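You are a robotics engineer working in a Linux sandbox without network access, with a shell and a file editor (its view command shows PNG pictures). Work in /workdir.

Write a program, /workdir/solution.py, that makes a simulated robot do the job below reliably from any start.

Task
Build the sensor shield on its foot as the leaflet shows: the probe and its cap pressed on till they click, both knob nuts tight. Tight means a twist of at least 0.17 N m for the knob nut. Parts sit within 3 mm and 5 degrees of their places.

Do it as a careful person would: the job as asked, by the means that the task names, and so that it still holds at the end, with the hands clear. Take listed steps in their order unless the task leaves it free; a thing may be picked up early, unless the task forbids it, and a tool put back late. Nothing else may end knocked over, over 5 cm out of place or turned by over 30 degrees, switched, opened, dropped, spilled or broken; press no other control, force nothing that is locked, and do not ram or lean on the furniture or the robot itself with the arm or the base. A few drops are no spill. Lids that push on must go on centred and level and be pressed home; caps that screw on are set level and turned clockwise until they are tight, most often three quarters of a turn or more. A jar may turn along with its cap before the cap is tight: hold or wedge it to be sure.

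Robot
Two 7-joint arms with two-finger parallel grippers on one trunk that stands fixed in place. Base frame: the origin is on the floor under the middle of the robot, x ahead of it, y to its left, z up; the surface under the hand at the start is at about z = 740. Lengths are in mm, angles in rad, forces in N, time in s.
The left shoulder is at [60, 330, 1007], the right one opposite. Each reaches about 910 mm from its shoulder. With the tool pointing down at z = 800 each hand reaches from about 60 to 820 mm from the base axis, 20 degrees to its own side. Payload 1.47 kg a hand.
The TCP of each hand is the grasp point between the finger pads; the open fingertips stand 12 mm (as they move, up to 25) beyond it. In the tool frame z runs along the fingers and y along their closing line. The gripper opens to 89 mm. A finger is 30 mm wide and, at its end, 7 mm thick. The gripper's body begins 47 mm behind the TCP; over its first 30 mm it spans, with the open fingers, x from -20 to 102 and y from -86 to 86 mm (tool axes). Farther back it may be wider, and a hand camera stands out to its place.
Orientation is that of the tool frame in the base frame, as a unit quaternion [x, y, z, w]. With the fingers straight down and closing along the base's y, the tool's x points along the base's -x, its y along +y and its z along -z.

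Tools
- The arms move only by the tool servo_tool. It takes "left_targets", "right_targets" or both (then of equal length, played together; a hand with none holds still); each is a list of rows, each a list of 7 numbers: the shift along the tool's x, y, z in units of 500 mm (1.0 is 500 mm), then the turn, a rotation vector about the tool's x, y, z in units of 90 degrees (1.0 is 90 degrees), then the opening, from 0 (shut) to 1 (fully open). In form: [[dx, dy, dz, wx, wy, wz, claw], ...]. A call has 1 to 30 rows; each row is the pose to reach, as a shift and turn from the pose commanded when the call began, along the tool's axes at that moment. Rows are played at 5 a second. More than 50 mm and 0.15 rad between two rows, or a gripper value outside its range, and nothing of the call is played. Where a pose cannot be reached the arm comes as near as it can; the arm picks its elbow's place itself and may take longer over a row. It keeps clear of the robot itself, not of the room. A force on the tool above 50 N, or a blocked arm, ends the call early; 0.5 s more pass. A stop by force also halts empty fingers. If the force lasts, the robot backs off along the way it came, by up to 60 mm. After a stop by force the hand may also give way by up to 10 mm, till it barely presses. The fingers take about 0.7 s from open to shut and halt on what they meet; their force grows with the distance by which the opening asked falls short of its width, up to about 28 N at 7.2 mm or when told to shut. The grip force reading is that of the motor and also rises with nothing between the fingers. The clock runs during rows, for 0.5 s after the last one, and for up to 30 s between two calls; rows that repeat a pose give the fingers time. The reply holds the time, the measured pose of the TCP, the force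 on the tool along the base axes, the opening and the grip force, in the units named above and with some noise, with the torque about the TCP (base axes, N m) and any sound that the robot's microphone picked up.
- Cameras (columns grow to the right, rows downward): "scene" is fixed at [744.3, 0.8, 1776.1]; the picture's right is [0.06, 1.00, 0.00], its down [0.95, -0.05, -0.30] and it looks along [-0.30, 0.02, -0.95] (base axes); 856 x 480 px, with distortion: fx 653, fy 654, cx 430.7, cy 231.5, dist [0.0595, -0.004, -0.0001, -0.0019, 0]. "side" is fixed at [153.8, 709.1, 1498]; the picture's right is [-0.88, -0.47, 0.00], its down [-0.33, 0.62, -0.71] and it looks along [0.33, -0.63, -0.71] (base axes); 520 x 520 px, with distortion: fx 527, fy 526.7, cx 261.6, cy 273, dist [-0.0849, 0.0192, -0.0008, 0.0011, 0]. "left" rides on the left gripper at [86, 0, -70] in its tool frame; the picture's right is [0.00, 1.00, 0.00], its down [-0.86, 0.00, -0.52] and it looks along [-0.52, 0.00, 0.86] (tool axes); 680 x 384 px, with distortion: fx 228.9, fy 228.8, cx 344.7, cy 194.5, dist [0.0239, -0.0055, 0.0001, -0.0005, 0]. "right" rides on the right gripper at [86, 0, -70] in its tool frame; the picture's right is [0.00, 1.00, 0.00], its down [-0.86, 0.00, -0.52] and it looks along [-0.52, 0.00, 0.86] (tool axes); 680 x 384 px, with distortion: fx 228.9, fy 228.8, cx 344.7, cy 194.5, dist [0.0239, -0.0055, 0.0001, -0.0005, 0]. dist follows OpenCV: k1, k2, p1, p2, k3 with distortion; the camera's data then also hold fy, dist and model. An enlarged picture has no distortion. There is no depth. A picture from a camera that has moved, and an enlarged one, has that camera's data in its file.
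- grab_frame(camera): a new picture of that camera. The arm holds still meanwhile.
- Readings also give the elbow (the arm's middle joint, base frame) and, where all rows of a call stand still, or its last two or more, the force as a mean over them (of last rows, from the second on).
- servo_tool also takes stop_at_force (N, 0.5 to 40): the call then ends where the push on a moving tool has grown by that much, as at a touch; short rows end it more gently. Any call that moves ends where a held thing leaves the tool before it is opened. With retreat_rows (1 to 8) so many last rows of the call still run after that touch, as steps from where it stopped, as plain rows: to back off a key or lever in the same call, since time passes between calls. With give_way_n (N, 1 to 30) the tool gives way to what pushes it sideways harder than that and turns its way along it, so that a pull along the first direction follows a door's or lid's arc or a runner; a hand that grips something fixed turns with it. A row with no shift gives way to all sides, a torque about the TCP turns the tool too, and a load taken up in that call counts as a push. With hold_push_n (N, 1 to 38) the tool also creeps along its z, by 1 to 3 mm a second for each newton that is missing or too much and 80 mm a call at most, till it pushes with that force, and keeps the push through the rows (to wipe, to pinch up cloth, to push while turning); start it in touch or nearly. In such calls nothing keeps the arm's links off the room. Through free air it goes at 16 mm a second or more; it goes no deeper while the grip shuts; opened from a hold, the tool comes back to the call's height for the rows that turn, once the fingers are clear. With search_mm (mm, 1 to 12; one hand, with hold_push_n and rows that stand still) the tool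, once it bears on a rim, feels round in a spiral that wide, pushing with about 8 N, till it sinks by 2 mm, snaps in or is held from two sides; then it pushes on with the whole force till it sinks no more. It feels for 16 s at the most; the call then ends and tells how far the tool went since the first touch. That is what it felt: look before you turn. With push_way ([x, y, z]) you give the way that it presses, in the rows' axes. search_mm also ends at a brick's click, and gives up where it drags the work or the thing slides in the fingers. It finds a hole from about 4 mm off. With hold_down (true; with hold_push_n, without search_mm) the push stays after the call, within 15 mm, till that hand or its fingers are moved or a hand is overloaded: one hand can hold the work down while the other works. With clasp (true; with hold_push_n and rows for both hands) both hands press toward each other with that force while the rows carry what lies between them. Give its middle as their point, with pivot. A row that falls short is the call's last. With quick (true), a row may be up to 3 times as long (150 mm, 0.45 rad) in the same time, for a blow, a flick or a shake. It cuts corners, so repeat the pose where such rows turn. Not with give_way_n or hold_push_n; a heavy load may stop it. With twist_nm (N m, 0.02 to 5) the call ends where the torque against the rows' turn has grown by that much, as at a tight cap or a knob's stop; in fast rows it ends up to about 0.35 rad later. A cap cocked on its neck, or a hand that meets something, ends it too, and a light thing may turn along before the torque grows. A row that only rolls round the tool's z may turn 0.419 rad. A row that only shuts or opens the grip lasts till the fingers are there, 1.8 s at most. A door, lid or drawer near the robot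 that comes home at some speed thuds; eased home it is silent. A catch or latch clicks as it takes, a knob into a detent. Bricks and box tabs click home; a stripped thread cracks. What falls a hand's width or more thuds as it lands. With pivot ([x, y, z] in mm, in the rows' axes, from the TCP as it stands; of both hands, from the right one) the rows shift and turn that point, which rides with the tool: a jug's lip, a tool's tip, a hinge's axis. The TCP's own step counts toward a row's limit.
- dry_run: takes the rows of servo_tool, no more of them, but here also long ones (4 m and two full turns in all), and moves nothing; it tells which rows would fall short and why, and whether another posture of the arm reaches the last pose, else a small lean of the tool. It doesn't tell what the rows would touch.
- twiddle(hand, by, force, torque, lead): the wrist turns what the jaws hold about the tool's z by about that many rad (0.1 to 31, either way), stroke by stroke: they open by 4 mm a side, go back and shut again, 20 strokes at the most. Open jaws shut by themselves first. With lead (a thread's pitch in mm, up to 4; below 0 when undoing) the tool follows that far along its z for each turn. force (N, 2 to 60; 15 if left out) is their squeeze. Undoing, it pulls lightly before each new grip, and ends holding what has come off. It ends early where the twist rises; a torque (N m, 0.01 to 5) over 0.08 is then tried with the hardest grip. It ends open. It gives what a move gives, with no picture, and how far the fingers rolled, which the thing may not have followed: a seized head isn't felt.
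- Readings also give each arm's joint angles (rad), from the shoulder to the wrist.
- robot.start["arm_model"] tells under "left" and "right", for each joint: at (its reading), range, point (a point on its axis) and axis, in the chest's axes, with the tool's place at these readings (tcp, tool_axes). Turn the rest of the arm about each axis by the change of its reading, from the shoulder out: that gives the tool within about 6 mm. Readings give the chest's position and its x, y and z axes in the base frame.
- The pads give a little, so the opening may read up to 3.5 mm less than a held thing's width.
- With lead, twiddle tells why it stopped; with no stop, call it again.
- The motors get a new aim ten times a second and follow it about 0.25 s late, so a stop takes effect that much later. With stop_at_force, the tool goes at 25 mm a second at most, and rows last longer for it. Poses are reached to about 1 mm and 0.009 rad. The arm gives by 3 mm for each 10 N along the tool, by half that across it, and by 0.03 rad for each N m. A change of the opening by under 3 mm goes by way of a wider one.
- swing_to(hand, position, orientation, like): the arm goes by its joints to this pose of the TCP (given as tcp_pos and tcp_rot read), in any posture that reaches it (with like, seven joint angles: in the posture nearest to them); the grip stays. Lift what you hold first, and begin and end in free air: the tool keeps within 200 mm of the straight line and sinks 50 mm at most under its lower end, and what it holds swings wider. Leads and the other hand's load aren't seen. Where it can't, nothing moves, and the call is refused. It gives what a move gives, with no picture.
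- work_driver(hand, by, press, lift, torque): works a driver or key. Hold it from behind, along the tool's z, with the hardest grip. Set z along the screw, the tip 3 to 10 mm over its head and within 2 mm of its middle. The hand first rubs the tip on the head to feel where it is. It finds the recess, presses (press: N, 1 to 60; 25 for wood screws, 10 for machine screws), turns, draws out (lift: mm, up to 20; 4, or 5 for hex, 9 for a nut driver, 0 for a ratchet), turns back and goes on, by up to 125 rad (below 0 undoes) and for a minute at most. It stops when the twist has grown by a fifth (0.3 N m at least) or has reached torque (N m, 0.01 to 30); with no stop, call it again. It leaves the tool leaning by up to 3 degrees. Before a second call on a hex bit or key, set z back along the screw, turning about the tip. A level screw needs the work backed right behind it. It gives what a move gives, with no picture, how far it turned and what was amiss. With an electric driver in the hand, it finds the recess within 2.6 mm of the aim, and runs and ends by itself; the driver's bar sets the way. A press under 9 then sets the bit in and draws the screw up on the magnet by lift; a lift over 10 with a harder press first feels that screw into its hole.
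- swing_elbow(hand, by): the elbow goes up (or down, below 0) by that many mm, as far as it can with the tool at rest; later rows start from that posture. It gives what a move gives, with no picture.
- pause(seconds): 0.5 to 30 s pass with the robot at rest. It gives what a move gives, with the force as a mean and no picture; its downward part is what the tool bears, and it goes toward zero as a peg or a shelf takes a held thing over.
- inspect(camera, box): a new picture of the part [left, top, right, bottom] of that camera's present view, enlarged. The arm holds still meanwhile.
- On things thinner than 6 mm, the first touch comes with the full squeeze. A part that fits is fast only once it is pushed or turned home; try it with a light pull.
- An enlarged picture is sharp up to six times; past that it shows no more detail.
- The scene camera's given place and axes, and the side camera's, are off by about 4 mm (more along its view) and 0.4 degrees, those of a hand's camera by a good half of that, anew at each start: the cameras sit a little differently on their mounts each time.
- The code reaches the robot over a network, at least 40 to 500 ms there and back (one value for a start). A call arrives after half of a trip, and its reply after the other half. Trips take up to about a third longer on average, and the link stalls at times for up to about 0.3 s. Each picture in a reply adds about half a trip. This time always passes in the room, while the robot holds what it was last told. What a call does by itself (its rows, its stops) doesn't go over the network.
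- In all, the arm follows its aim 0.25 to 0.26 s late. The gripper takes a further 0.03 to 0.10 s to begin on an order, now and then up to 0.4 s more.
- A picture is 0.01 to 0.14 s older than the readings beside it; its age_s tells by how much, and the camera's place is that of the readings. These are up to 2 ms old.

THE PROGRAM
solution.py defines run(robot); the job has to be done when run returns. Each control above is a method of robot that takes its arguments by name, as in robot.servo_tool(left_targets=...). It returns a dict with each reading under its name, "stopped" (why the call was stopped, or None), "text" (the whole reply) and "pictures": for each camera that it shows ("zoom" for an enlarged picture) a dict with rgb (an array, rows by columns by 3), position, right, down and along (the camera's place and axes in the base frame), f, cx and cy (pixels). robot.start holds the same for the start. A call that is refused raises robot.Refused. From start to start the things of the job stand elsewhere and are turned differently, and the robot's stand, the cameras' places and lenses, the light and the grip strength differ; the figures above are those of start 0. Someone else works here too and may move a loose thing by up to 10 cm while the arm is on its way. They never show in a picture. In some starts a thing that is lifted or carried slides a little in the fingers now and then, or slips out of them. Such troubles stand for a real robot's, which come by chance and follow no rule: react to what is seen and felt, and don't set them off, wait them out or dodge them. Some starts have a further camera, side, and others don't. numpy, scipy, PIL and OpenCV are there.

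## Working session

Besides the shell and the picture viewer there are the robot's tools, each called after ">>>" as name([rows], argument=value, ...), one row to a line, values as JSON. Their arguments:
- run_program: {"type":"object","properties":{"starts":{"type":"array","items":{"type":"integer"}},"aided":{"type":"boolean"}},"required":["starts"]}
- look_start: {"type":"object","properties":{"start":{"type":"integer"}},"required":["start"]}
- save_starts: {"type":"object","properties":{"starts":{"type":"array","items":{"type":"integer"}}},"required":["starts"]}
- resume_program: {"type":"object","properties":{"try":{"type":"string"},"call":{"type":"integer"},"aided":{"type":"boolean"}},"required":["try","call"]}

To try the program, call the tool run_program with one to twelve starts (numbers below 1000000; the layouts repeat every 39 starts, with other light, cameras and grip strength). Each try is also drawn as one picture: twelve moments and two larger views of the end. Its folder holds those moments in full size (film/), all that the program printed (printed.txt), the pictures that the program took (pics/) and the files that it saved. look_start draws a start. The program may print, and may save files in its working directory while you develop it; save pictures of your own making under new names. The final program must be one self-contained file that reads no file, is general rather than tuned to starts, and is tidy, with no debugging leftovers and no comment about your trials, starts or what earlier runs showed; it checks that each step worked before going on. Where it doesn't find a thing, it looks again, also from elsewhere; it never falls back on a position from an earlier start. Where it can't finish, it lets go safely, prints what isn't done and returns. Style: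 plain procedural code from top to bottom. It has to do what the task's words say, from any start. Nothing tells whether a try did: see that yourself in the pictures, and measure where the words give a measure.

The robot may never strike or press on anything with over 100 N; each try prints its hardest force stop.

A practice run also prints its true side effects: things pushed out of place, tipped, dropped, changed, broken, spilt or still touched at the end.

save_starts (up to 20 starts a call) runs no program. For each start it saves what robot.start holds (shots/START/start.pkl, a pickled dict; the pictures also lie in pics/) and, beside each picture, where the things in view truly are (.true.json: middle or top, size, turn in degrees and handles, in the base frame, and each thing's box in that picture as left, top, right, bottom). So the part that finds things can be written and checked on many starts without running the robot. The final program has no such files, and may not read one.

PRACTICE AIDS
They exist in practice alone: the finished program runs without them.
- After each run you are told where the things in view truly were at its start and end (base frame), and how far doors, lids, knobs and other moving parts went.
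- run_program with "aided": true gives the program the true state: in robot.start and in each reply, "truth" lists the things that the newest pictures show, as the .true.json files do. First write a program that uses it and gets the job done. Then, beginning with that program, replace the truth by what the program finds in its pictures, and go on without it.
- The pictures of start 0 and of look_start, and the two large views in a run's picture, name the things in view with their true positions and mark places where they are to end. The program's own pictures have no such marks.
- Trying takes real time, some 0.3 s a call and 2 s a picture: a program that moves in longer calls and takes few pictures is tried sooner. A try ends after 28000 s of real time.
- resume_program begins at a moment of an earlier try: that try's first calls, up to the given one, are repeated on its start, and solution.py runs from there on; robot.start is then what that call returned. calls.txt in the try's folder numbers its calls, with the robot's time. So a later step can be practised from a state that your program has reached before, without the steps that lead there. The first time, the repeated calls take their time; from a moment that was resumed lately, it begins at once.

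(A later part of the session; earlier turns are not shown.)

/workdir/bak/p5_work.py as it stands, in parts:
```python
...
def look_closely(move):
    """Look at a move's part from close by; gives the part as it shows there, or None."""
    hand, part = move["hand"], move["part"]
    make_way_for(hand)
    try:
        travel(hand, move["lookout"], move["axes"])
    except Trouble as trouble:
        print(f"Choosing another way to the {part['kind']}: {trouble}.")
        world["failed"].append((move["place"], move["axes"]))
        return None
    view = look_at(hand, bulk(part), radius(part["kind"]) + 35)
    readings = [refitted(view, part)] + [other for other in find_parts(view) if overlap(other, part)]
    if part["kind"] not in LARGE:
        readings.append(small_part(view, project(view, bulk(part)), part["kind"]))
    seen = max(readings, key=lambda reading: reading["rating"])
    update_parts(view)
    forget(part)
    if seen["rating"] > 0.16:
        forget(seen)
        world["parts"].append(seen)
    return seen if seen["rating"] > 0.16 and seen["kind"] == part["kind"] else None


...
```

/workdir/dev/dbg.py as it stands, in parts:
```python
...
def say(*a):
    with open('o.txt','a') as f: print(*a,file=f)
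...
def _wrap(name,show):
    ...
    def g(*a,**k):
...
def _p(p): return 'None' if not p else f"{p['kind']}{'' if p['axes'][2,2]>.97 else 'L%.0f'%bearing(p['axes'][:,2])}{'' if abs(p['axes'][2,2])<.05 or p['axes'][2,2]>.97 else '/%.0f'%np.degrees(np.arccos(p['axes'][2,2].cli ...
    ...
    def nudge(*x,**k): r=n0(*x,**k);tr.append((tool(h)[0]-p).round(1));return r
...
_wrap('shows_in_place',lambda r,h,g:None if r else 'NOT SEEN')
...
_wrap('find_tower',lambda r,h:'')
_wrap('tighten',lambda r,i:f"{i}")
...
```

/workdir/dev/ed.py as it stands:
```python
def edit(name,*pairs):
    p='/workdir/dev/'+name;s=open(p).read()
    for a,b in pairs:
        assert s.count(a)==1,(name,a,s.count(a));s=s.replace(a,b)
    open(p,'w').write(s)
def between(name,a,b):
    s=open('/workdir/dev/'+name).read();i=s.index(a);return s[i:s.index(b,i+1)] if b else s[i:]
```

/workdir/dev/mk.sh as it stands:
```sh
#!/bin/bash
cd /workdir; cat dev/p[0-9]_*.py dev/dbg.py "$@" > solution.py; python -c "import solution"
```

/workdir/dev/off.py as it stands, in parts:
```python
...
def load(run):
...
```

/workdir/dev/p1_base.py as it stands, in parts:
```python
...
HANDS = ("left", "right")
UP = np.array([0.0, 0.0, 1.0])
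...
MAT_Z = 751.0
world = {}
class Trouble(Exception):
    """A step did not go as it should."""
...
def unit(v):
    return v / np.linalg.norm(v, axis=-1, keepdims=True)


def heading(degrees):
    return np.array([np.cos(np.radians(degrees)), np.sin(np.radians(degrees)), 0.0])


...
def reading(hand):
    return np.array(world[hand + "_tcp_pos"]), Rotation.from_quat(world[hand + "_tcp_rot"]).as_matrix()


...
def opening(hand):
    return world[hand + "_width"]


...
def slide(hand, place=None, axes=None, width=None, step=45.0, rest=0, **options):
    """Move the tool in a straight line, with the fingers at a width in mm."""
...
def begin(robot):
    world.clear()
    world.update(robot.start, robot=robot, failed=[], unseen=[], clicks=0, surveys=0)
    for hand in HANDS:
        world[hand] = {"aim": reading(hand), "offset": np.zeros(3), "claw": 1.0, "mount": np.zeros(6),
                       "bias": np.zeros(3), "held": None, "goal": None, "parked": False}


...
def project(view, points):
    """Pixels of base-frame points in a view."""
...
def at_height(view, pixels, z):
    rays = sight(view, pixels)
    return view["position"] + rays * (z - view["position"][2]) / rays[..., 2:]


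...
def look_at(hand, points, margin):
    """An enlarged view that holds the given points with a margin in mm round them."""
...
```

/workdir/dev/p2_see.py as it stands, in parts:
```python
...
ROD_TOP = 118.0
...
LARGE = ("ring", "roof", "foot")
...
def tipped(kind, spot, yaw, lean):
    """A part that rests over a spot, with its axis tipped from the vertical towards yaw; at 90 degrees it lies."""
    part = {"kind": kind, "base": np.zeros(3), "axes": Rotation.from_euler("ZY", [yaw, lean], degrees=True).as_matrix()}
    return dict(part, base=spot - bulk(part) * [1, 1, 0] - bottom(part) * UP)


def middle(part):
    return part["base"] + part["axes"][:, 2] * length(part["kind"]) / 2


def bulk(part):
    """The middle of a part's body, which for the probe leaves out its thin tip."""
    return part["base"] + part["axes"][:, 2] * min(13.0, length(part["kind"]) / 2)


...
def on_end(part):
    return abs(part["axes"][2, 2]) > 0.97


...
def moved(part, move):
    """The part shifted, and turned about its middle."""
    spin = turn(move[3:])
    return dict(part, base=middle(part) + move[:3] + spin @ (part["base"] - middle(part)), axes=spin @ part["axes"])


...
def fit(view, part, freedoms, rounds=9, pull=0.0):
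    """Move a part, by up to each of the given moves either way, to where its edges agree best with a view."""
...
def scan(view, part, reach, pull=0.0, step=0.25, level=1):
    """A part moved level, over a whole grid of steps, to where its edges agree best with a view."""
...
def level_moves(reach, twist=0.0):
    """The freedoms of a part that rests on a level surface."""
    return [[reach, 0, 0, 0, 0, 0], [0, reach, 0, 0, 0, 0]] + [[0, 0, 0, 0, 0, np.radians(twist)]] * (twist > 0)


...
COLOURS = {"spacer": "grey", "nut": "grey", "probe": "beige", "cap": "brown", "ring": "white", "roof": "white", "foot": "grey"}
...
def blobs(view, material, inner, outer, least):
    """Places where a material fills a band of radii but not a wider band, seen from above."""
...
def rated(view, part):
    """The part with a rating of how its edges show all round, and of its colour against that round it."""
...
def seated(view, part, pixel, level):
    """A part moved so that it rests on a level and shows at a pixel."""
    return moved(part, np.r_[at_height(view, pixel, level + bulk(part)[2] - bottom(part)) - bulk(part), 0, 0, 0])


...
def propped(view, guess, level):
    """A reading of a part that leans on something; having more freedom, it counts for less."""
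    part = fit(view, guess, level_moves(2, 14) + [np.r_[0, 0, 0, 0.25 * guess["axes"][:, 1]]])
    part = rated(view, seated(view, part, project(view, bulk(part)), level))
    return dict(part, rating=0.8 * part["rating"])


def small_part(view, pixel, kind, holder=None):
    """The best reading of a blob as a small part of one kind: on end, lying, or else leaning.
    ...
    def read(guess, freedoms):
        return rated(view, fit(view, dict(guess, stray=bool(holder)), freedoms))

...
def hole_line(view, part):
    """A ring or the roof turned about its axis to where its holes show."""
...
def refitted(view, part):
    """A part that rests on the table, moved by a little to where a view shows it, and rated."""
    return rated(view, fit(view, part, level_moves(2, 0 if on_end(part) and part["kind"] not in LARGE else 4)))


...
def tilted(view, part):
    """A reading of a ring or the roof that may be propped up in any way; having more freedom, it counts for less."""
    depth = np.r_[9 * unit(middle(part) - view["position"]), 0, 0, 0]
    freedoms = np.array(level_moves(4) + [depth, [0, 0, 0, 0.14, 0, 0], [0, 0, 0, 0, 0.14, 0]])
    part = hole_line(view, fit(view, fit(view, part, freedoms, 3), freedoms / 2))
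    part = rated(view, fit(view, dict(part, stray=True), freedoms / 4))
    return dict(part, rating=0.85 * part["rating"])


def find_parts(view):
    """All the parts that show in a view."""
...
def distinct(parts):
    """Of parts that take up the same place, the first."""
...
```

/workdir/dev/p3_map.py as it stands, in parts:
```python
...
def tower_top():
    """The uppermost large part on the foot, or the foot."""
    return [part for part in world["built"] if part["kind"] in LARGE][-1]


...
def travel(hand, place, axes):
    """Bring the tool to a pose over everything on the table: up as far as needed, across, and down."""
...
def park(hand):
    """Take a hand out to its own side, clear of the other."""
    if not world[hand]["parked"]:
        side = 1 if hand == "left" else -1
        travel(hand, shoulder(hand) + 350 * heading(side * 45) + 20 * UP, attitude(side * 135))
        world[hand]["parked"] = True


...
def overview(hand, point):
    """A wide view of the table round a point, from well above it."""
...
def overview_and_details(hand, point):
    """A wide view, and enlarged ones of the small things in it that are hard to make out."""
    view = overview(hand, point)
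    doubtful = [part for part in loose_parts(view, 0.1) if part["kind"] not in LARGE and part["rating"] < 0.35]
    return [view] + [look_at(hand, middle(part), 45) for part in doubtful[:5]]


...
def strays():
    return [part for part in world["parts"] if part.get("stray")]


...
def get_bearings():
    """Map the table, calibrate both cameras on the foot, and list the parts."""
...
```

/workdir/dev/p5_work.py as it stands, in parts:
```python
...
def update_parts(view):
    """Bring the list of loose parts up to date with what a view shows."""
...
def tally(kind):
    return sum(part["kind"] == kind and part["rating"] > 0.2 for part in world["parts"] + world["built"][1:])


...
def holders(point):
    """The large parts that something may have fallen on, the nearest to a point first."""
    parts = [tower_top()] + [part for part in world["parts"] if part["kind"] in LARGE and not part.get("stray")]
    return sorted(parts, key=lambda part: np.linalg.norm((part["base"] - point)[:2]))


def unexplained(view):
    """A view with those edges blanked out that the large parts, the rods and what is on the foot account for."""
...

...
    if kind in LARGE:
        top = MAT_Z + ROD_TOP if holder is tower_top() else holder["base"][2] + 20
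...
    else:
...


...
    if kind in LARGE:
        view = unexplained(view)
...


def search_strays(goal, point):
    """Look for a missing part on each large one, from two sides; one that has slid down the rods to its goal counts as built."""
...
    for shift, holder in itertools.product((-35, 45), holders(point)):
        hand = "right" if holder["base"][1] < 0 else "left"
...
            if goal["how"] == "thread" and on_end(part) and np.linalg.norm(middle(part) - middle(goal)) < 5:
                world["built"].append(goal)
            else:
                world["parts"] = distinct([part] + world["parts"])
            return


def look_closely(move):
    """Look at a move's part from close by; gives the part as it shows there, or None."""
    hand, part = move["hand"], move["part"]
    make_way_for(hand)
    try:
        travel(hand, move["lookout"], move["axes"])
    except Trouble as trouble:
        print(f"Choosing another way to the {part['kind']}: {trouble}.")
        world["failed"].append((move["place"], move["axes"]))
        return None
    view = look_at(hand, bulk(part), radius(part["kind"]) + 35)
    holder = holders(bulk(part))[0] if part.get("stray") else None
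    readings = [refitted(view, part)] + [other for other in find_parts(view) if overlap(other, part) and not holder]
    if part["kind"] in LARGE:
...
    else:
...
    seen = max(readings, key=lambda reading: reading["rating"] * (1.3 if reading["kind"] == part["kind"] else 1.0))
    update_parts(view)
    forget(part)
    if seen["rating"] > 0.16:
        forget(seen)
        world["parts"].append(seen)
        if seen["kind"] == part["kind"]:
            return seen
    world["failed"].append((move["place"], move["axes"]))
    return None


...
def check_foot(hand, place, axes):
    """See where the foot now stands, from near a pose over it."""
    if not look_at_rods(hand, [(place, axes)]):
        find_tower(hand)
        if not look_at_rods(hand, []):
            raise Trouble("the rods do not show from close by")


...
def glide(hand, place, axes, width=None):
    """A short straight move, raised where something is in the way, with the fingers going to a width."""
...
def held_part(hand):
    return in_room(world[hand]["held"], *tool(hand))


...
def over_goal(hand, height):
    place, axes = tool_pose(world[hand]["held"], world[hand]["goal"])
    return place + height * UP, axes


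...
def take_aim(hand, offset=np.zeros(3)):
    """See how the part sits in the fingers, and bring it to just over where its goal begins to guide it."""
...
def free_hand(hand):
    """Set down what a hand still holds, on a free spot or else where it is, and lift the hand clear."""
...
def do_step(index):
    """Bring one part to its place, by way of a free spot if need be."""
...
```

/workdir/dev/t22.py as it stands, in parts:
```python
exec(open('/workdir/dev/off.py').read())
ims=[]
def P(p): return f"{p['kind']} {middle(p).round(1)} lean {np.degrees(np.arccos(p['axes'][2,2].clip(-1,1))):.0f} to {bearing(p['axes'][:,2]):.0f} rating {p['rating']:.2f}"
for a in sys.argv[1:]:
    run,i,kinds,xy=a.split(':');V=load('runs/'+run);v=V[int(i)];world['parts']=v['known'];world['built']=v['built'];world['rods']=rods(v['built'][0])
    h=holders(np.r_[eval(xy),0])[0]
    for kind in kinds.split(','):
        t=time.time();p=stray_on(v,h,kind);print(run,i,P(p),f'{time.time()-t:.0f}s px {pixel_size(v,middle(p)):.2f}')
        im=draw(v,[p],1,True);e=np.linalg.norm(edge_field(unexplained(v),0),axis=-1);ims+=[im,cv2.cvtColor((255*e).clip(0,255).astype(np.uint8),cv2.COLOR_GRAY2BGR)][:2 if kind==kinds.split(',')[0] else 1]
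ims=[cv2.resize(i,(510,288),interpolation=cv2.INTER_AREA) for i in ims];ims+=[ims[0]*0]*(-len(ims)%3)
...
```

View /workdir/m.png

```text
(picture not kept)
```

```bash
cd /workdir; cat > /tmp/e.py <<'E'
exec(open('/workdir/dev/ed.py').read())
edit('p5_work.py',
(between('p5_work.py','def stray_on','def look_closely'),'''def stray_guesses(view, holder, kind):
    """Rough readings of a part that has fallen on or against a large one, the likeliest first."""
    if kind in LARGE:
        top = MAT_Z + ROD_TOP if holder is tower_top() else holder["base"][2] + 20
        levels, leans, stride, search = np.arange(MAT_Z, top, 16), (0, 15, 30, 45), 45, (100, 0.0, 4.0, 6)
    else:
        levels, leans, stride, search = [holder["base"][2] + 15], (0, 25, 55, 90, 180), 30, (62, 0.0, 1.5, 4)
    guesses = [scan(view, tipped(kind, holder["base"] * [1, 1, 0] + level * UP, yaw, lean), *search)
               for level in levels for lean in leans for yaw in range(0, 360 if lean % 180 else 1, stride)]
    return sorted(guesses, key=lambda guess: -guess["score"])


def stray_readings(hand, view, holder, kind):
    """Readings of whatever may be a part of one kind on or against a large one."""
    if kind in LARGE:
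        view = unexplained(view)
        return [tilted(view, guess) for guess in stray_guesses(view, holder, kind)[:5]]
    view = look_at(hand, middle(holder), 70)
    spots = [at_height(view, pixel, holder["base"][2] + 25)
             for pixel in blobs(view, "dark" if kind == "nut" else COLOURS[kind], (0, 6), (17, 21), 0.42)]
    spots = [spot for spot in spots if kind != "spacer" and np.linalg.norm(spot - holder["base"]) < 75][:3]
    spots += [bulk(guess) for guess in distinct(stray_guesses(unexplained(view), holder, kind))[:3]]
    views = [look_at(hand, spot, 40) for spot in spots]
    return [small_part(view, project(view, spot), kind, holder) for view, spot in zip(views, spots)]


def search_strays(goal, point):
    """Look for a missing part on each large one, from two sides; one that has slid down the rods to its goal counts as built."""
    known = np.array([bulk(part) for part in world["parts"] + world["built"] if part.get("rating", 1.0) > 0.3])
    for shift, holder in itertools.product((-35, 45), holders(point)):
        hand = "right" if holder["base"][1] < 0 else "left"
        readings = stray_readings(hand, overview(hand, holder["base"] + shift * heading(60)), holder, goal["kind"])
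        readings = [part for part in readings if part["rating"] > 0.22 and np.linalg.norm(known - bulk(part), axis=1).min() > 8]
        if readings:
            part = max(readings, key=lambda reading: reading["rating"])
            if goal["how"] == "thread" and on_end(part) and np.linalg.norm(middle(part) - middle(goal)) < 5:
                world["built"].append(goal)
            else:
                world["parts"] = distinct([part] + world["parts"])
            return


'''),
('''    clean = unexplained(view) if holder else view
    readings = [refitted(clean, part)]''','''    readings = [refitted(view, part)]'''),
('tilted(clean, readings[0])','tilted(view, readings[0])'),('small_part(clean, project','small_part(view, project'))
edit('p2_see.py',('''    part = rated(view, seated(view, part, project(view, bulk(part)), level))
''','''    part = rated(view, seated(view, part, project(view, bulk(part)), level))
''') )
edit('dbg.py',("_wrap('find_tower'","""_wrap('stray_readings',lambda r,h,v,o,k:f"on {_p(o)}: "+' | '.join(_p(p) for p in r))
_wrap('search_strays',lambda r,g,p:f"built {len(world['built'])} strays {[_p(p) for p in strays()]} truth {[(t['centre']) for t in _TR[0] or [] if g['kind'] in t['name'] and t['centre'][2]>765]}")
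_wrap('find_tower'"""))
E
python /tmp/e.py
cat > dev/x9.py <<'E'

# ---- experiment: deliberate drops
_put0=put;_DONE=set()
def _variant(): return int(round(abs(world['robot'].start['left_tcp_pos'][0])*10+abs(world['robot'].start['right_tcp_pos'][1])*10))
def put(hand,goal):
    n=len(world['built'])
    if goal['how']=='rest' or n in _DONE or n not in(1,2,3,4,5,6): return _put0(hand,goal)
    _DONE.add(n);v=(_VAR[0]+(2 if n==4 else 0))%4;foot=world['built'][0];ax,ay=foot['axes'][:,0],foot['axes'][:,1]
    world[hand]['goal']=goal
    L=lambda k:min([p for p in world['parts'] if p['kind']==k],key=lambda p:np.linalg.norm(p['base']-foot['base']))
    def over(off,h):
        check_foot(hand,*over_goal(hand,max(goal['entry'],MAT_Z+ROD_TOP-goal['base'][2])+20));glide(hand,*over_goal(hand,goal['entry']+12))
        take_aim(hand);nudge(hand,UP*h);nudge(hand,off,rest=2)
    def at(point):
        p,a=over_goal(hand,0);travel(hand,p+point-goal['base'],a)
    R=lambda k,r:L(k)['base']+r*L(k)['axes'][:,1]+UP*60
    S={1:[lambda:over(3*ay+2*ax,8),lambda:at(R('ring',36)),lambda:at(R('ring',5)),lambda:over(35*ay,30)],
       2:[lambda:over(-30*ay,20),lambda:at(R('roof',28)),lambda:over(5*ay,8),lambda:at(R('ring',-34))],
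       3:[lambda:over(0*ay,2),lambda:over(4*ay,8),lambda:at(R('ring',35)),lambda:at(R('roof',-25))],
       5:[lambda:over(5*ay,8),lambda:over(45*ay,12),lambda:at(L('ring')['base']+UP*70+50*heading(200)),lambda:over(90*ay,12)],
       6:[lambda:over(4*ay,8),lambda:over(-12*ay,8),lambda:over(0*ay,2),lambda:over(25*ay,8)]}
    S[4]=S[3];S[n][v]();say('DROP step',n,'variant',v,_p(held_part(hand)))
    slide(hand,width=opening(hand)+16,rest=3);world[hand]['held']=None
    raise Trouble('dropped')
def search_for(kind,hand,point):
    for view in overview_and_details(hand,point): update_parts(view)
    say('searched',kind,tally(kind))
_VAR=[0]
def _run(robot):
    begin(robot);get_bearings()
    f=world['built'][0]['base'];_VAR[0]={(11,1):0,(11,2):1,(10,-1):2,(10,2):3}[(int(round(f[0]/50+.1)),int(round(f[1]/50-.3)))]
    try:
        for i in range(6): do_step(i)
    except Trouble as e: print('Stopped',len(world['built']),e)
    for h in HANDS: free_hand(h);park(h)
E
dev/mk.sh dev/x9.py; python - <<'E'
for f in ((531,72),(531,122),(480,-28),(480,121)): print(int(round(f[0]/50+.1)),int(round(f[1]/50-.3)))
E
python dev/t22.py 2>/dev/null; cat > dev/t23.py <<'E'
exec(open('/workdir/dev/off.py').read())
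R=[]
for run in sorted(glob.glob('/workdir/runs/026_*'))[int(sys.argv[1])::2][:4]:
    V=load(run)
    for i,v in enumerate(V[:-1]):
        if v['tag']=='look_closely' and V[i+1]['tag']=='pick_up':
            for p in V[i+1]['known']:
                if p['kind'] in LARGE and np.linalg.norm((p['base']-V[i+1]['tool'][0])[:2])<30:
                    a=refitted(v,p);t=time.time();b=tilted(v,a);print(run[-2:],i,p['kind'],f"{a['rating']:.2f} {b['rating']:.2f} lean {np.degrees(np.arccos(b['axes'][2,2].clip(-1,1))):.1f}",(middle(b)-middle(a)).round(1),f'{time.time()-t:.1f}s')
E
python dev/t23.py 0 > /tmp/a0 & python dev/t23.py 1 > /tmp/a1; wait; cat /tmp/a0 /tmp/a1
```

```text
11 1
11 2
10 -1
10 2
41 44 ring 0.58 0.50 lean 0.5 [-0.   0.   0.3] 1.0s
41 59 ring 0.50 0.28 lean 11.0 [ 0.1 -2.4 -1.4] 0.9s
41 74 ring 0.51 0.43 lean 0.4 [-0.   0.1 -0.1] 1.0s
41 97 ring 0.49 0.43 lean 0.4 [-0.  -0.   0.2] 0.9s
41 115 roof 0.53 0.48 lean 0.8 [0. 0. 0.] 0.7s
43 40 ring 0.52 0.46 lean 0.5 [-0.  -0.   0.4] 0.9s
43 55 ring 0.51 0.46 lean 0.7 [-0.  -0.   0.4] 0.9s
43 70 ring 0.50 0.45 lean 0.5 [ 0.1 -0.   0.4] 1.1s
43 85 ring 0.54 0.47 lean 0.4 [0.1 0.2 0.6] 1.2s
43 101 roof 0.46 0.40 lean 0.6 [-0.  -0.1  0.2] 0.7s
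45 47 ring 0.52 0.29 lean 11.0 [ 0.1 -2.5 -1.3] 0.9s
45 62 ring 0.52 0.45 lean 0.4 [-0.  -0.   0.2] 1.0s
45 78 ring 0.51 0.28 lean 10.4 [-0.  -2.9 -0.1] 0.8s
45 93 ring 0.53 0.30 lean 11.6 [ 0.  -2.1 -1.7] 0.5s
45 113 roof 0.47 0.39 lean 0.6 [-0.1  0.  -0.5] 0.3s
39 38 ring 0.35 0.30 lean 0.3 [-0.   0.1  0.3] 1.1s
39 53 ring 0.49 0.42 lean 0.4 [-0.   0.   0.1] 1.0s
39 86 ring 0.47 0.41 lean 0.4 [-0.  -0.   0.2] 0.9s
39 101 ring 0.45 0.39 lean 0.4 [-0.  -0.   0.2] 1.0s
39 116 roof 0.52 0.46 lean 0.8 [-0.1  0.  -0.1] 0.7s
44 38 ring 0.47 0.42 lean 0.6 [ 0.  -0.2  0.9] 0.9s
44 55 ring 0.50 0.46 lean 0.7 [ 0.  -0.1  0.6] 0.9s
44 70 ring 0.49 0.45 lean 0.6 [ 0.  -0.1  0.8] 0.6s
44 85 ring 0.52 0.46 lean 0.5 [-0.1 -0.   0.3] 0.5s
44 100 roof 0.52 0.47 lean 0.9 [0. 0. 0.] 0.4s
46 38 ring 0.50 0.43 lean 0.3 [ 0.1 -0.1  0.3] 0.6s
46 53 ring 0.50 0.28 lean 10.4 [ 0.1 -2.7 -1. ] 0.9s
46 76 ring 0.48 0.28 lean 10.0 [-0.  -3.  -0.5] 0.9s
46 93 ring 0.42 0.27 lean 19.9 [-0.7 -1.4 -6.8] 0.8s
46 124 roof 0.44 0.38 lean 0.5 [ 0.  -0.1 -0.1] 0.7s
```

```bash
cd /workdir; cat > /tmp/e.py <<'E'
exec(open('/workdir/dev/ed.py').read())
edit('p2_see.py',
(between('p2_see.py','    depth = np.r_[9 * unit','    return dict(part, rating=0.85'),'''    depth = np.r_[4 * unit(middle(part) - view["position"]), 0, 0, 0]
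    freedoms = np.array(level_moves(2) + [depth, [0, 0, 0, 0.05, 0, 0], [0, 0, 0, 0, 0.05, 0]])
    for _ in range(3):
        starts = [part, moved(part, 3 * depth), moved(part, -3 * depth)]
        starts += [moved(part, np.r_[0, 0, 0, 0.17 * heading(angle)]) for angle in range(0, 360, 60)]
        part = max((fit(view, start, freedoms, 3) for start in starts), key=lambda seen: seen["score"])
    part = rated(view, fit(view, dict(hole_line(view, part), stray=True), freedoms / 2))
'''))
edit('p5_work.py',('''    if part["kind"] in LARGE:
        readings.append(tilted(view, readings[0]))
    else:
        readings.append(small_part(view, project(view, bulk(part)), part["kind"], holder))
''','''    if part["kind"] not in LARGE:
        readings.append(small_part(view, project(view, bulk(part)), part["kind"], holder))
    elif holder or max(reading["rating"] for reading in readings) < 0.4:
        readings.append(tilted(view, readings[0]))
'''),('stray_guesses(view, holder, kind)[:5]]','stray_guesses(view, holder, kind)[:4]]'))
E
python /tmp/e.py; cat > dev/t23.py <<'E'
exec(open('/workdir/dev/off.py').read())
rng=np.random.default_rng(0)
for run in sorted(glob.glob('/workdir/runs/026_*'))[int(sys.argv[1])::2][1:4]:
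    V=load(run)
    for i,v in enumerate(V[:-1]):
        if v['tag']=='look_closely' and V[i+1]['tag']=='pick_up' or i==3:
            for p in V[i+1]['known'] if i>3 else [q for q in find_parts(v) if q['kind']=='ring' and q['rating']>.4][:2] or [q for q in find_parts(V[4]) if 0]:
                if p['kind'] in LARGE and (i==3 or np.linalg.norm((p['base']-V[i+1]['tool'][0])[:2])<30):
                    a=refitted(v,p);t=time.time();tl=rng.uniform(.05,.26);d=rng.uniform(-9,9)
                    b=tilted(v,moved(a,np.r_[rng.uniform(-2,2,3)*[1,1,0]+d*unit(middle(a)-v['position']),tl*heading(rng.uniform(0,360))]));print(run[-2:],i,p['kind'],f"off {np.degrees(tl):.0f} {d:.0f}: {a['rating']:.2f} {b['rating']:.2f} lean {np.degrees(np.arccos(b['axes'][2,2].clip(-1,1))):.1f}",(middle(b)-middle(a)).round(1),f'{time.time()-t:.1f}s')
E
python dev/t23.py 0 > /tmp/a0 & python dev/t23.py 1 > /tmp/a1; wait; cat /tmp/a0 /tmp/a1
```

```text
41 3 ring off 11 -4: 0.45 0.38 lean 0.5 [ 0.2  0.3 -0.4] 5.8s
41 44 ring off 10 4: 0.58 0.51 lean 0.4 [-0.   0.1  0.3] 4.7s
41 59 ring off 13 -8: 0.50 0.43 lean 0.4 [-0.  0. -0.] 5.9s
41 74 ring off 6 -1: 0.51 0.43 lean 0.4 [ 0.   0.  -0.1] 5.9s
41 97 ring off 10 -2: 0.49 0.43 lean 0.5 [0.  0.  0.2] 9.5s
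41 115 roof off 11 -2: 0.53 0.48 lean 0.9 [ 0. -0. -0.] 5.0s
43 3 ring off 9 7: 0.44 0.39 lean 1.0 [ 0.3  0.6 -1. ] 8.7s
43 40 ring off 10 -3: 0.52 0.45 lean 0.5 [ 0.  -0.1  0.5] 6.1s
43 55 ring off 4 6: 0.51 0.46 lean 0.6 [-0.  -0.   0.4] 5.3s
43 70 ring off 7 -6: 0.50 0.45 lean 0.6 [ 0.  -0.1  0.5] 6.7s
43 85 ring off 8 -5: 0.54 0.47 lean 0.3 [0.  0.2 0.6] 9.3s
43 101 roof off 5 8: 0.46 0.40 lean 0.5 [-0.  -0.1  0.4] 5.1s
45 3 ring off 8 8: 0.46 0.41 lean 0.6 [ 0.   0.1 -0.2] 6.3s
45 47 ring off 14 -1: 0.52 0.45 lean 0.4 [ 0. -0. -0.] 3.8s
45 62 ring off 8 4: 0.52 0.45 lean 0.4 [-0.  -0.   0.2] 3.9s
45 78 ring off 14 8: 0.51 0.45 lean 0.4 [-0.  -0.1  0.4] 3.9s
45 93 ring off 5 9: 0.53 0.46 lean 0.4 [-0.   0.   0.1] 3.9s
45 113 roof off 13 8: 0.47 0.39 lean 0.5 [-0.1 -0.1 -0.5] 2.4s
42 3 ring off 11 -4: 0.45 0.40 lean 0.8 [ 0.1  0.2 -0.4] 10.3s
44 38 ring off 10 4: 0.47 0.42 lean 0.6 [ 0.  -0.2  0.7] 7.2s
44 55 ring off 13 -8: 0.50 0.46 lean 0.7 [-0.  -0.1  0.6] 5.3s
44 70 ring off 6 -1: 0.49 0.45 lean 0.6 [-0.  -0.1  0.7] 8.0s
44 85 ring off 10 -2: 0.52 0.46 lean 0.6 [-0.1 -0.1  0.4] 6.0s
44 100 roof off 11 -2: 0.52 0.47 lean 0.9 [ 0. -0. -0.] 4.6s
46 38 ring off 9 7: 0.50 0.43 lean 0.2 [ 0.1 -0.1  0.2] 7.6s
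46 53 ring off 10 -3: 0.50 0.42 lean 0.4 [-0.   0.  -0.1] 4.2s
46 76 ring off 4 6: 0.48 0.42 lean 0.4 [0.  0.  0.1] 6.3s
46 93 ring off 7 -6: 0.42 0.37 lean 0.5 [-0.   0.   0.1] 5.0s
46 124 roof off 8 -5: 0.44 0.38 lean 0.5 [-0.  -0.1 -0.2] 5.3s
```

```bash
cd /workdir; wc -l dev/p[1-5]_*.py dev/dbg.py dev/x9.py; cat dev/mk.sh; cat dev/x9.py
```

```text
   259 dev/p1_base.py
   467 dev/p2_see.py
   324 dev/p3_map.py
   302 dev/p4_plan.py
   671 dev/p5_work.py
   112 dev/dbg.py
    35 dev/x9.py
  2170 total
#!/bin/bash
cd /workdir; cat dev/p[0-9]_*.py dev/dbg.py "$@" > solution.py; python -c "import solution"

# ---- experiment: deliberate drops
_put0=put;_DONE=set()
def _variant(): return int(round(abs(world['robot'].start['left_tcp_pos'][0])*10+abs(world['robot'].start['right_tcp_pos'][1])*10))
def put(hand,goal):
    n=len(world['built'])
    if goal['how']=='rest' or n in _DONE or n not in(1,2,3,4,5,6): return _put0(hand,goal)
    _DONE.add(n);v=(_VAR[0]+(2 if n==4 else 0))%4;foot=world['built'][0];ax,ay=foot['axes'][:,0],foot['axes'][:,1]
    world[hand]['goal']=goal
    L=lambda k:min([p for p in world['parts'] if p['kind']==k],key=lambda p:np.linalg.norm(p['base']-foot['base']))
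    def over(off,h):
        check_foot(hand,*over_goal(hand,max(goal['entry'],MAT_Z+ROD_TOP-goal['base'][2])+20));glide(hand,*over_goal(hand,goal['entry']+12))
        take_aim(hand);nudge(hand,UP*h);nudge(hand,off,rest=2)
    def at(point):
        p,a=over_goal(hand,0);travel(hand,p+point-goal['base'],a)
    R=lambda k,r:L(k)['base']+r*L(k)['axes'][:,1]+UP*60
    S={1:[lambda:over(3*ay+2*ax,8),lambda:at(R('ring',36)),lambda:at(R('ring',5)),lambda:over(35*ay,30)],
       2:[lambda:over(-30*ay,20),lambda:at(R('roof',28)),lambda:over(5*ay,8),lambda:at(R('ring',-34))],
       3:[lambda:over(0*ay,2),lambda:over(4*ay,8),lambda:at(R('ring',35)),lambda:at(R('roof',-25))],
       5:[lambda:over(5*ay,8),lambda:over(45*ay,12),lambda:at(L('ring')['base']+UP*70+50*heading(200)),lambda:over(90*ay,12)],
       6:[lambda:over(4*ay,8),lambda:over(-12*ay,8),lambda:over(0*ay,2),lambda:over(25*ay,8)]}
    S[4]=S[3];S[n][v]();say('DROP step',n,'variant',v,_p(held_part(hand)))
    slide(hand,width=opening(hand)+16,rest=3);world[hand]['held']=None
    raise Trouble('dropped')
def search_for(kind,hand,point):
    for view in overview_and_details(hand,point): update_parts(view)
    say('searched',kind,tally(kind))
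_VAR=[0]
def _run(robot):
    begin(robot);get_bearings()
    f=world['built'][0]['base'];_VAR[0]={(11,1):0,(11,2):1,(10,-1):2,(10,2):3}[(int(round(f[0]/50+.1)),int(round(f[1]/50-.3)))]
    try:
        for i in range(6): do_step(i)
    except Trouble as e: print('Stopped',len(world['built']),e)
    for h in HANDS: free_hand(h);park(h)
```

```bash
cd /workdir; cat dev/p1_base.py
```

```text
import functools
import itertools

import cv2
import numpy as np
from scipy import ndimage
from scipy.optimize import least_squares
from scipy.spatial.transform import Rotation

HANDS = ("left", "right")
UP = np.array([0.0, 0.0, 1.0])
TOOL_DOWN = np.diag([-1.0, 1.0, -1.0])
CAMERA_PLACE = np.array([86.0, 0.0, -70.0])
CAMERA_AXES = np.array([[0.0, -0.8558, -0.5173], [1.0, 0.0, 0.0], [0.0, -0.5173, 0.8558]])
FULL_OPENING = 89.0
TABLE_Z = 740.0
MAT_Z = 751.0

world = {}


class Trouble(Exception):
    """A step did not go as it should."""


# ---------------------------------------------------------------- geometry

def unit(v):
    return v / np.linalg.norm(v, axis=-1, keepdims=True)


def heading(degrees):
    return np.array([np.cos(np.radians(degrees)), np.sin(np.radians(degrees)), 0.0])


def bearing(v):
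    return float(np.degrees(np.arctan2(v[1], v[0])))


def turn(rotation_vector):
    return Rotation.from_rotvec(rotation_vector).as_matrix()


def turn_between(a, b):
    """Rotation vector, in the base frame, that takes the axes a to the axes b."""
    return Rotation.from_matrix(b @ a.T).as_rotvec()


def attitude(yaw, tilt=0.0):
    """Tool axes: fingers down, camera facing along yaw; a positive tilt raises the camera's side."""
    return Rotation.from_euler("ZY", [yaw, tilt], degrees=True).as_matrix() @ TOOL_DOWN


# ---------------------------------------------------------------- kinematics

def forward(hand, joints):
    """Tool place, tool axes and Jacobian at the given joint angles."""
    model = world["arm_model"][hand]
    axes, shift = np.eye(3), np.array(world["chest position"])
    points, spins = [], []
    steps = turn(np.array(model["axis"]) * (joints - model["at"])[:, None])
    for point, axis, step in zip(np.array(model["point"]), model["axis"], steps):
        points.append(axes @ point + shift)
        spins.append(axes @ axis)
        shift = shift + axes @ (point - step @ point)
        axes = axes @ step
    place = axes @ model["tcp"] + shift
    jacobian = np.vstack([np.cross(spins, place - np.array(points)).T, 300 * np.array(spins).T])
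    return place, axes @ np.array(model["tool_axes"]).T, jacobian


def shoulder(hand):
    return np.array(world["arm_model"][hand]["point"][0]) + world["chest position"]


def joint_angles(hand):
    return np.array(world[hand + "_joint angles"])


def reach_from(hand, joints, place, axes, margin=0.04, relax=0):
    """Joint angles for a tool pose, found from nearby ones; None if it is out of reach or a joint nears its limit."""
    low, high = np.array(world["arm_model"][hand]["range"]).T
    for step in range(50):
        now, now_axes, jacobian = forward(hand, joints)
        miss = np.r_[place - now, 300 * turn_between(now_axes, axes)]
        if np.linalg.norm(miss) < 0.3 and step >= relax:
            return joints if min((joints - low).min(), (high - joints).min(), joints[3] - 0.36) > margin else None
        inverse = jacobian.T @ np.linalg.inv(jacobian @ jacobian.T + 100 * np.eye(6))
        pull = -0.3 * joints * [0, 0, 1, 0, 0.3, 0, 0] * (step < relax)
        change = inverse @ (miss - jacobian @ pull) + pull
        joints = joints + change / max(1.0, np.abs(change).max() / 0.3)
    return None


def posture(hand, place, axes):
    """Joint angles for a tool pose with the elbow and the wrist up, well clear of the joints' limits, or None."""
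    side = 1.0 if hand == "right" else -1.0
    flange = place - 247 * axes[:, 2] - shoulder(hand)
    if np.linalg.norm(flange) > 722:
        return None
    azimuth = bearing(flange)
    roll = (bearing(np.cross(axes[:, 1], UP)) - azimuth) % 360
    lean = np.arctan2(axes[:, 2] @ heading(azimuth), -axes[2, 2])
    for twist in (0.0,) if axes[2, 2] < -0.9 else (0.0, 1.3, -1.3):
        guess = np.array([side * np.radians(azimuth), 0.2, 0.0, 1.8, twist, max(1.3 - lean, 0.8), side * np.radians(180 - roll)])
        joints = reach_from(hand, guess, place, axes, 0.14, 10)
        if joints is not None and joints[5] > 0.25 and abs(joints[2]) < 1.0:
            return joints
    return None


def within_reach(hand, place, axes):
    """Whether the arm can go straight to a nearby pose from its present posture."""
    return reach_from(hand, joint_angles(hand), place, axes) is not None


# ---------------------------------------------------------------- motion

def call(control, **arguments):
    """Run one control of the robot; keep its readings, and count the catches that are heard to take or to let go."""
    try:
        reply = getattr(world["robot"], control)(**arguments)
    except world["robot"].Refused as refusal:
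        raise Trouble(f"{control} was refused: {refusal}") from refusal
    world.update((name, value) for name, value in reply.items() if name.startswith(HANDS + ("chest",)))
    heard = str(reply.get("heard"))
    world["clicks"] += heard.count("snap") - heard.count("pop")
    return reply


def reading(hand):
    return np.array(world[hand + "_tcp_pos"]), Rotation.from_quat(world[hand + "_tcp_rot"]).as_matrix()


def tool(hand):
    """The tool's pose: the reading, corrected by what the last picture told of the hand's camera."""
    place, axes = reading(hand)
    return place + world[hand]["offset"], axes


def opening(hand):
    return world[hand + "_width"]


def fingertip(width):
    """How far the fingertips stand beyond the TCP."""
    return float(np.interp(width, [0, 14, 31, 50, 67, 89], [24.4, 25.1, 25.1, 23.0, 19.8, 12.5]))


def slide(hand, place=None, axes=None, width=None, step=45.0, rest=0, **options):
    """Move the tool in a straight line, with the fingers at a width in mm."""
    arm = world[hand]
    if width is not None:
        arm["claw"] = float(np.clip(width / FULL_OPENING, 0, 1))
    start, start_axes = arm["aim"]
    goal = start if place is None else place - arm["offset"]
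    goal_axes = start_axes if axes is None else axes
    shift, twist = start_axes.T @ (goal - start), start_axes.T @ turn_between(start_axes, goal_axes)
    count = int(np.clip(np.ceil(max(np.linalg.norm(shift) / step, np.linalg.norm(twist) / 0.14)), 1, 30 - rest))
    shares = np.minimum(np.arange(1, count + rest + 1) / count, 1.0)
    rows = [np.r_[shift * share / 500, twist * share / (np.pi / 2), arm["claw"]].tolist() for share in shares]
    reply = call("servo_tool", **{hand + "_targets": rows}, **options)
    arm["aim"] = reading(hand) if reply["stopped"] or "hold_push_n" in options else (goal, goal_axes)
    return reply


def nudge(hand, shift, spin=np.zeros(3), **options):
    """Move the tool by a shift and a turn from where it was last sent."""
    place, axes = world[hand]["aim"]
    return slide(hand, place + world[hand]["offset"] + shift, turn(spin) @ axes, **options)


def settle(hand, place, axes, within):
    """Take up what the arm falls short of a pose."""
    for _ in range(8):
        now, now_axes = tool(hand)
        spin = turn_between(now_axes, axes)
        miss = place - now + np.cross(spin, 25 * axes[:, 2])
        if np.linalg.norm(miss * [1, 1, 0.4]) < within and np.linalg.norm(spin) < 0.012:
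            return
        if nudge(hand, 0.6 * (place - now), 0.5 * spin, stop_at_force=6)["stopped"]:
            return
    if np.linalg.norm(tool(hand)[0] - place) > 3:
        raise Trouble(f"the {hand} hand falls short of {place.round()}")


def swing(hand, place, axes, joints):
    """Go by the joints, through free air, to a pose in a given posture; tells whether nothing stopped the arm."""
    arm = world[hand]
    goal = place - arm["offset"]
    reply = call("swing_to", hand=hand, position=goal.tolist(),
                 orientation=Rotation.from_matrix(axes).as_quat().tolist(), like=joints.tolist())
    arm["aim"] = reading(hand) if reply["stopped"] else (goal, axes)
    return not reply["stopped"]


def begin(robot):
    world.clear()
    world.update(robot.start, robot=robot, failed=[], unseen=[], clicks=0, surveys=0)
    for hand in HANDS:
        world[hand] = {"aim": reading(hand), "offset": np.zeros(3), "claw": 1.0, "mount": np.zeros(6),
                       "bias": np.zeros(3), "held": None, "goal": None, "parked": False}


# ---------------------------------------------------------------- cameras

def project(view, points):
    """Pixels of base-frame points in a view."""
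    local = (points - view["position"]) @ view["axes"]
    plane = local[..., :2] / np.maximum(local[..., 2:], 1.0)
    if "dist" in view:
        square = np.minimum((plane ** 2).sum(-1, keepdims=True), 3.5)
        plane = plane * (1 + view["dist"][0] * square + view["dist"][1] * square ** 2)
    return plane * view["f"] + [view["cx"], view["cy"]]


def sight(view, pixels):
    """Directions of the rays through pixels of an enlarged view."""
    plane = (np.asarray(pixels) - [view["cx"], view["cy"]]) / view["f"]
    return unit(np.concatenate([plane, np.ones_like(plane[..., :1])], -1) @ view["axes"].T)


def at_height(view, pixels, z):
    rays = sight(view, pixels)
    return view["position"] + rays * (z - view["position"][2]) / rays[..., 2:]


def mounted(hand, picture, mount=None, bias=None):
    """A picture as a view, with the camera's pose corrected for its mount and for the arm's bias."""
    mount, bias = (world[hand]["mount"], world[hand]["bias"]) if mount is None else (mount, bias)
    axes = np.column_stack([picture["right"], picture["down"], picture["along"]])
    tool_axes = axes @ CAMERA_AXES.T
    return dict(picture, position=picture["position"] + axes @ mount[:3] - bias, axes=axes @ turn(mount[3:] / 1000),
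                tool=(picture["position"] - tool_axes @ CAMERA_PLACE - bias, tool_axes), picture=picture, hand=hand)


def enlarge(hand, box):
    """An enlarged view from a hand's camera; the camera's place also tells the tool's pose."""
    picture = call("inspect", camera=hand, box=[float(edge) for edge in box])["pictures"]["zoom"]
    view = mounted(hand, dict(picture, opening=opening(hand)))
    world[hand]["offset"] = view["tool"][0] - reading(hand)[0]
    return view


def view_from(hand, place, axes):
    """What a hand's camera would cover with the tool in a pose."""
    return dict(world["pictures"][hand], position=place + axes @ CAMERA_PLACE, axes=axes @ CAMERA_AXES,
                tool=(place, axes), picture={"opening": opening(hand)})


def look_at(hand, points, margin):
    """An enlarged view that holds the given points with a margin in mm round them."""
    view = view_from(hand, *tool(hand))
    points = np.atleast_2d(points)
    pixels = project(view, (points[:, None] + margin * np.vstack([np.eye(3), -np.eye(3)])).reshape(-1, 3))
    size = np.array(view["rgb"].shape[1::-1], float)
    half = size * np.clip((np.ptp(pixels, axis=0) / size).max(), 1 / 6, 1.0) / 2
    centre = np.clip((pixels.min(0) + pixels.max(0)) / 2, half, size - half)
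    return enlarge(hand, np.r_[centre - half, centre + half])
```

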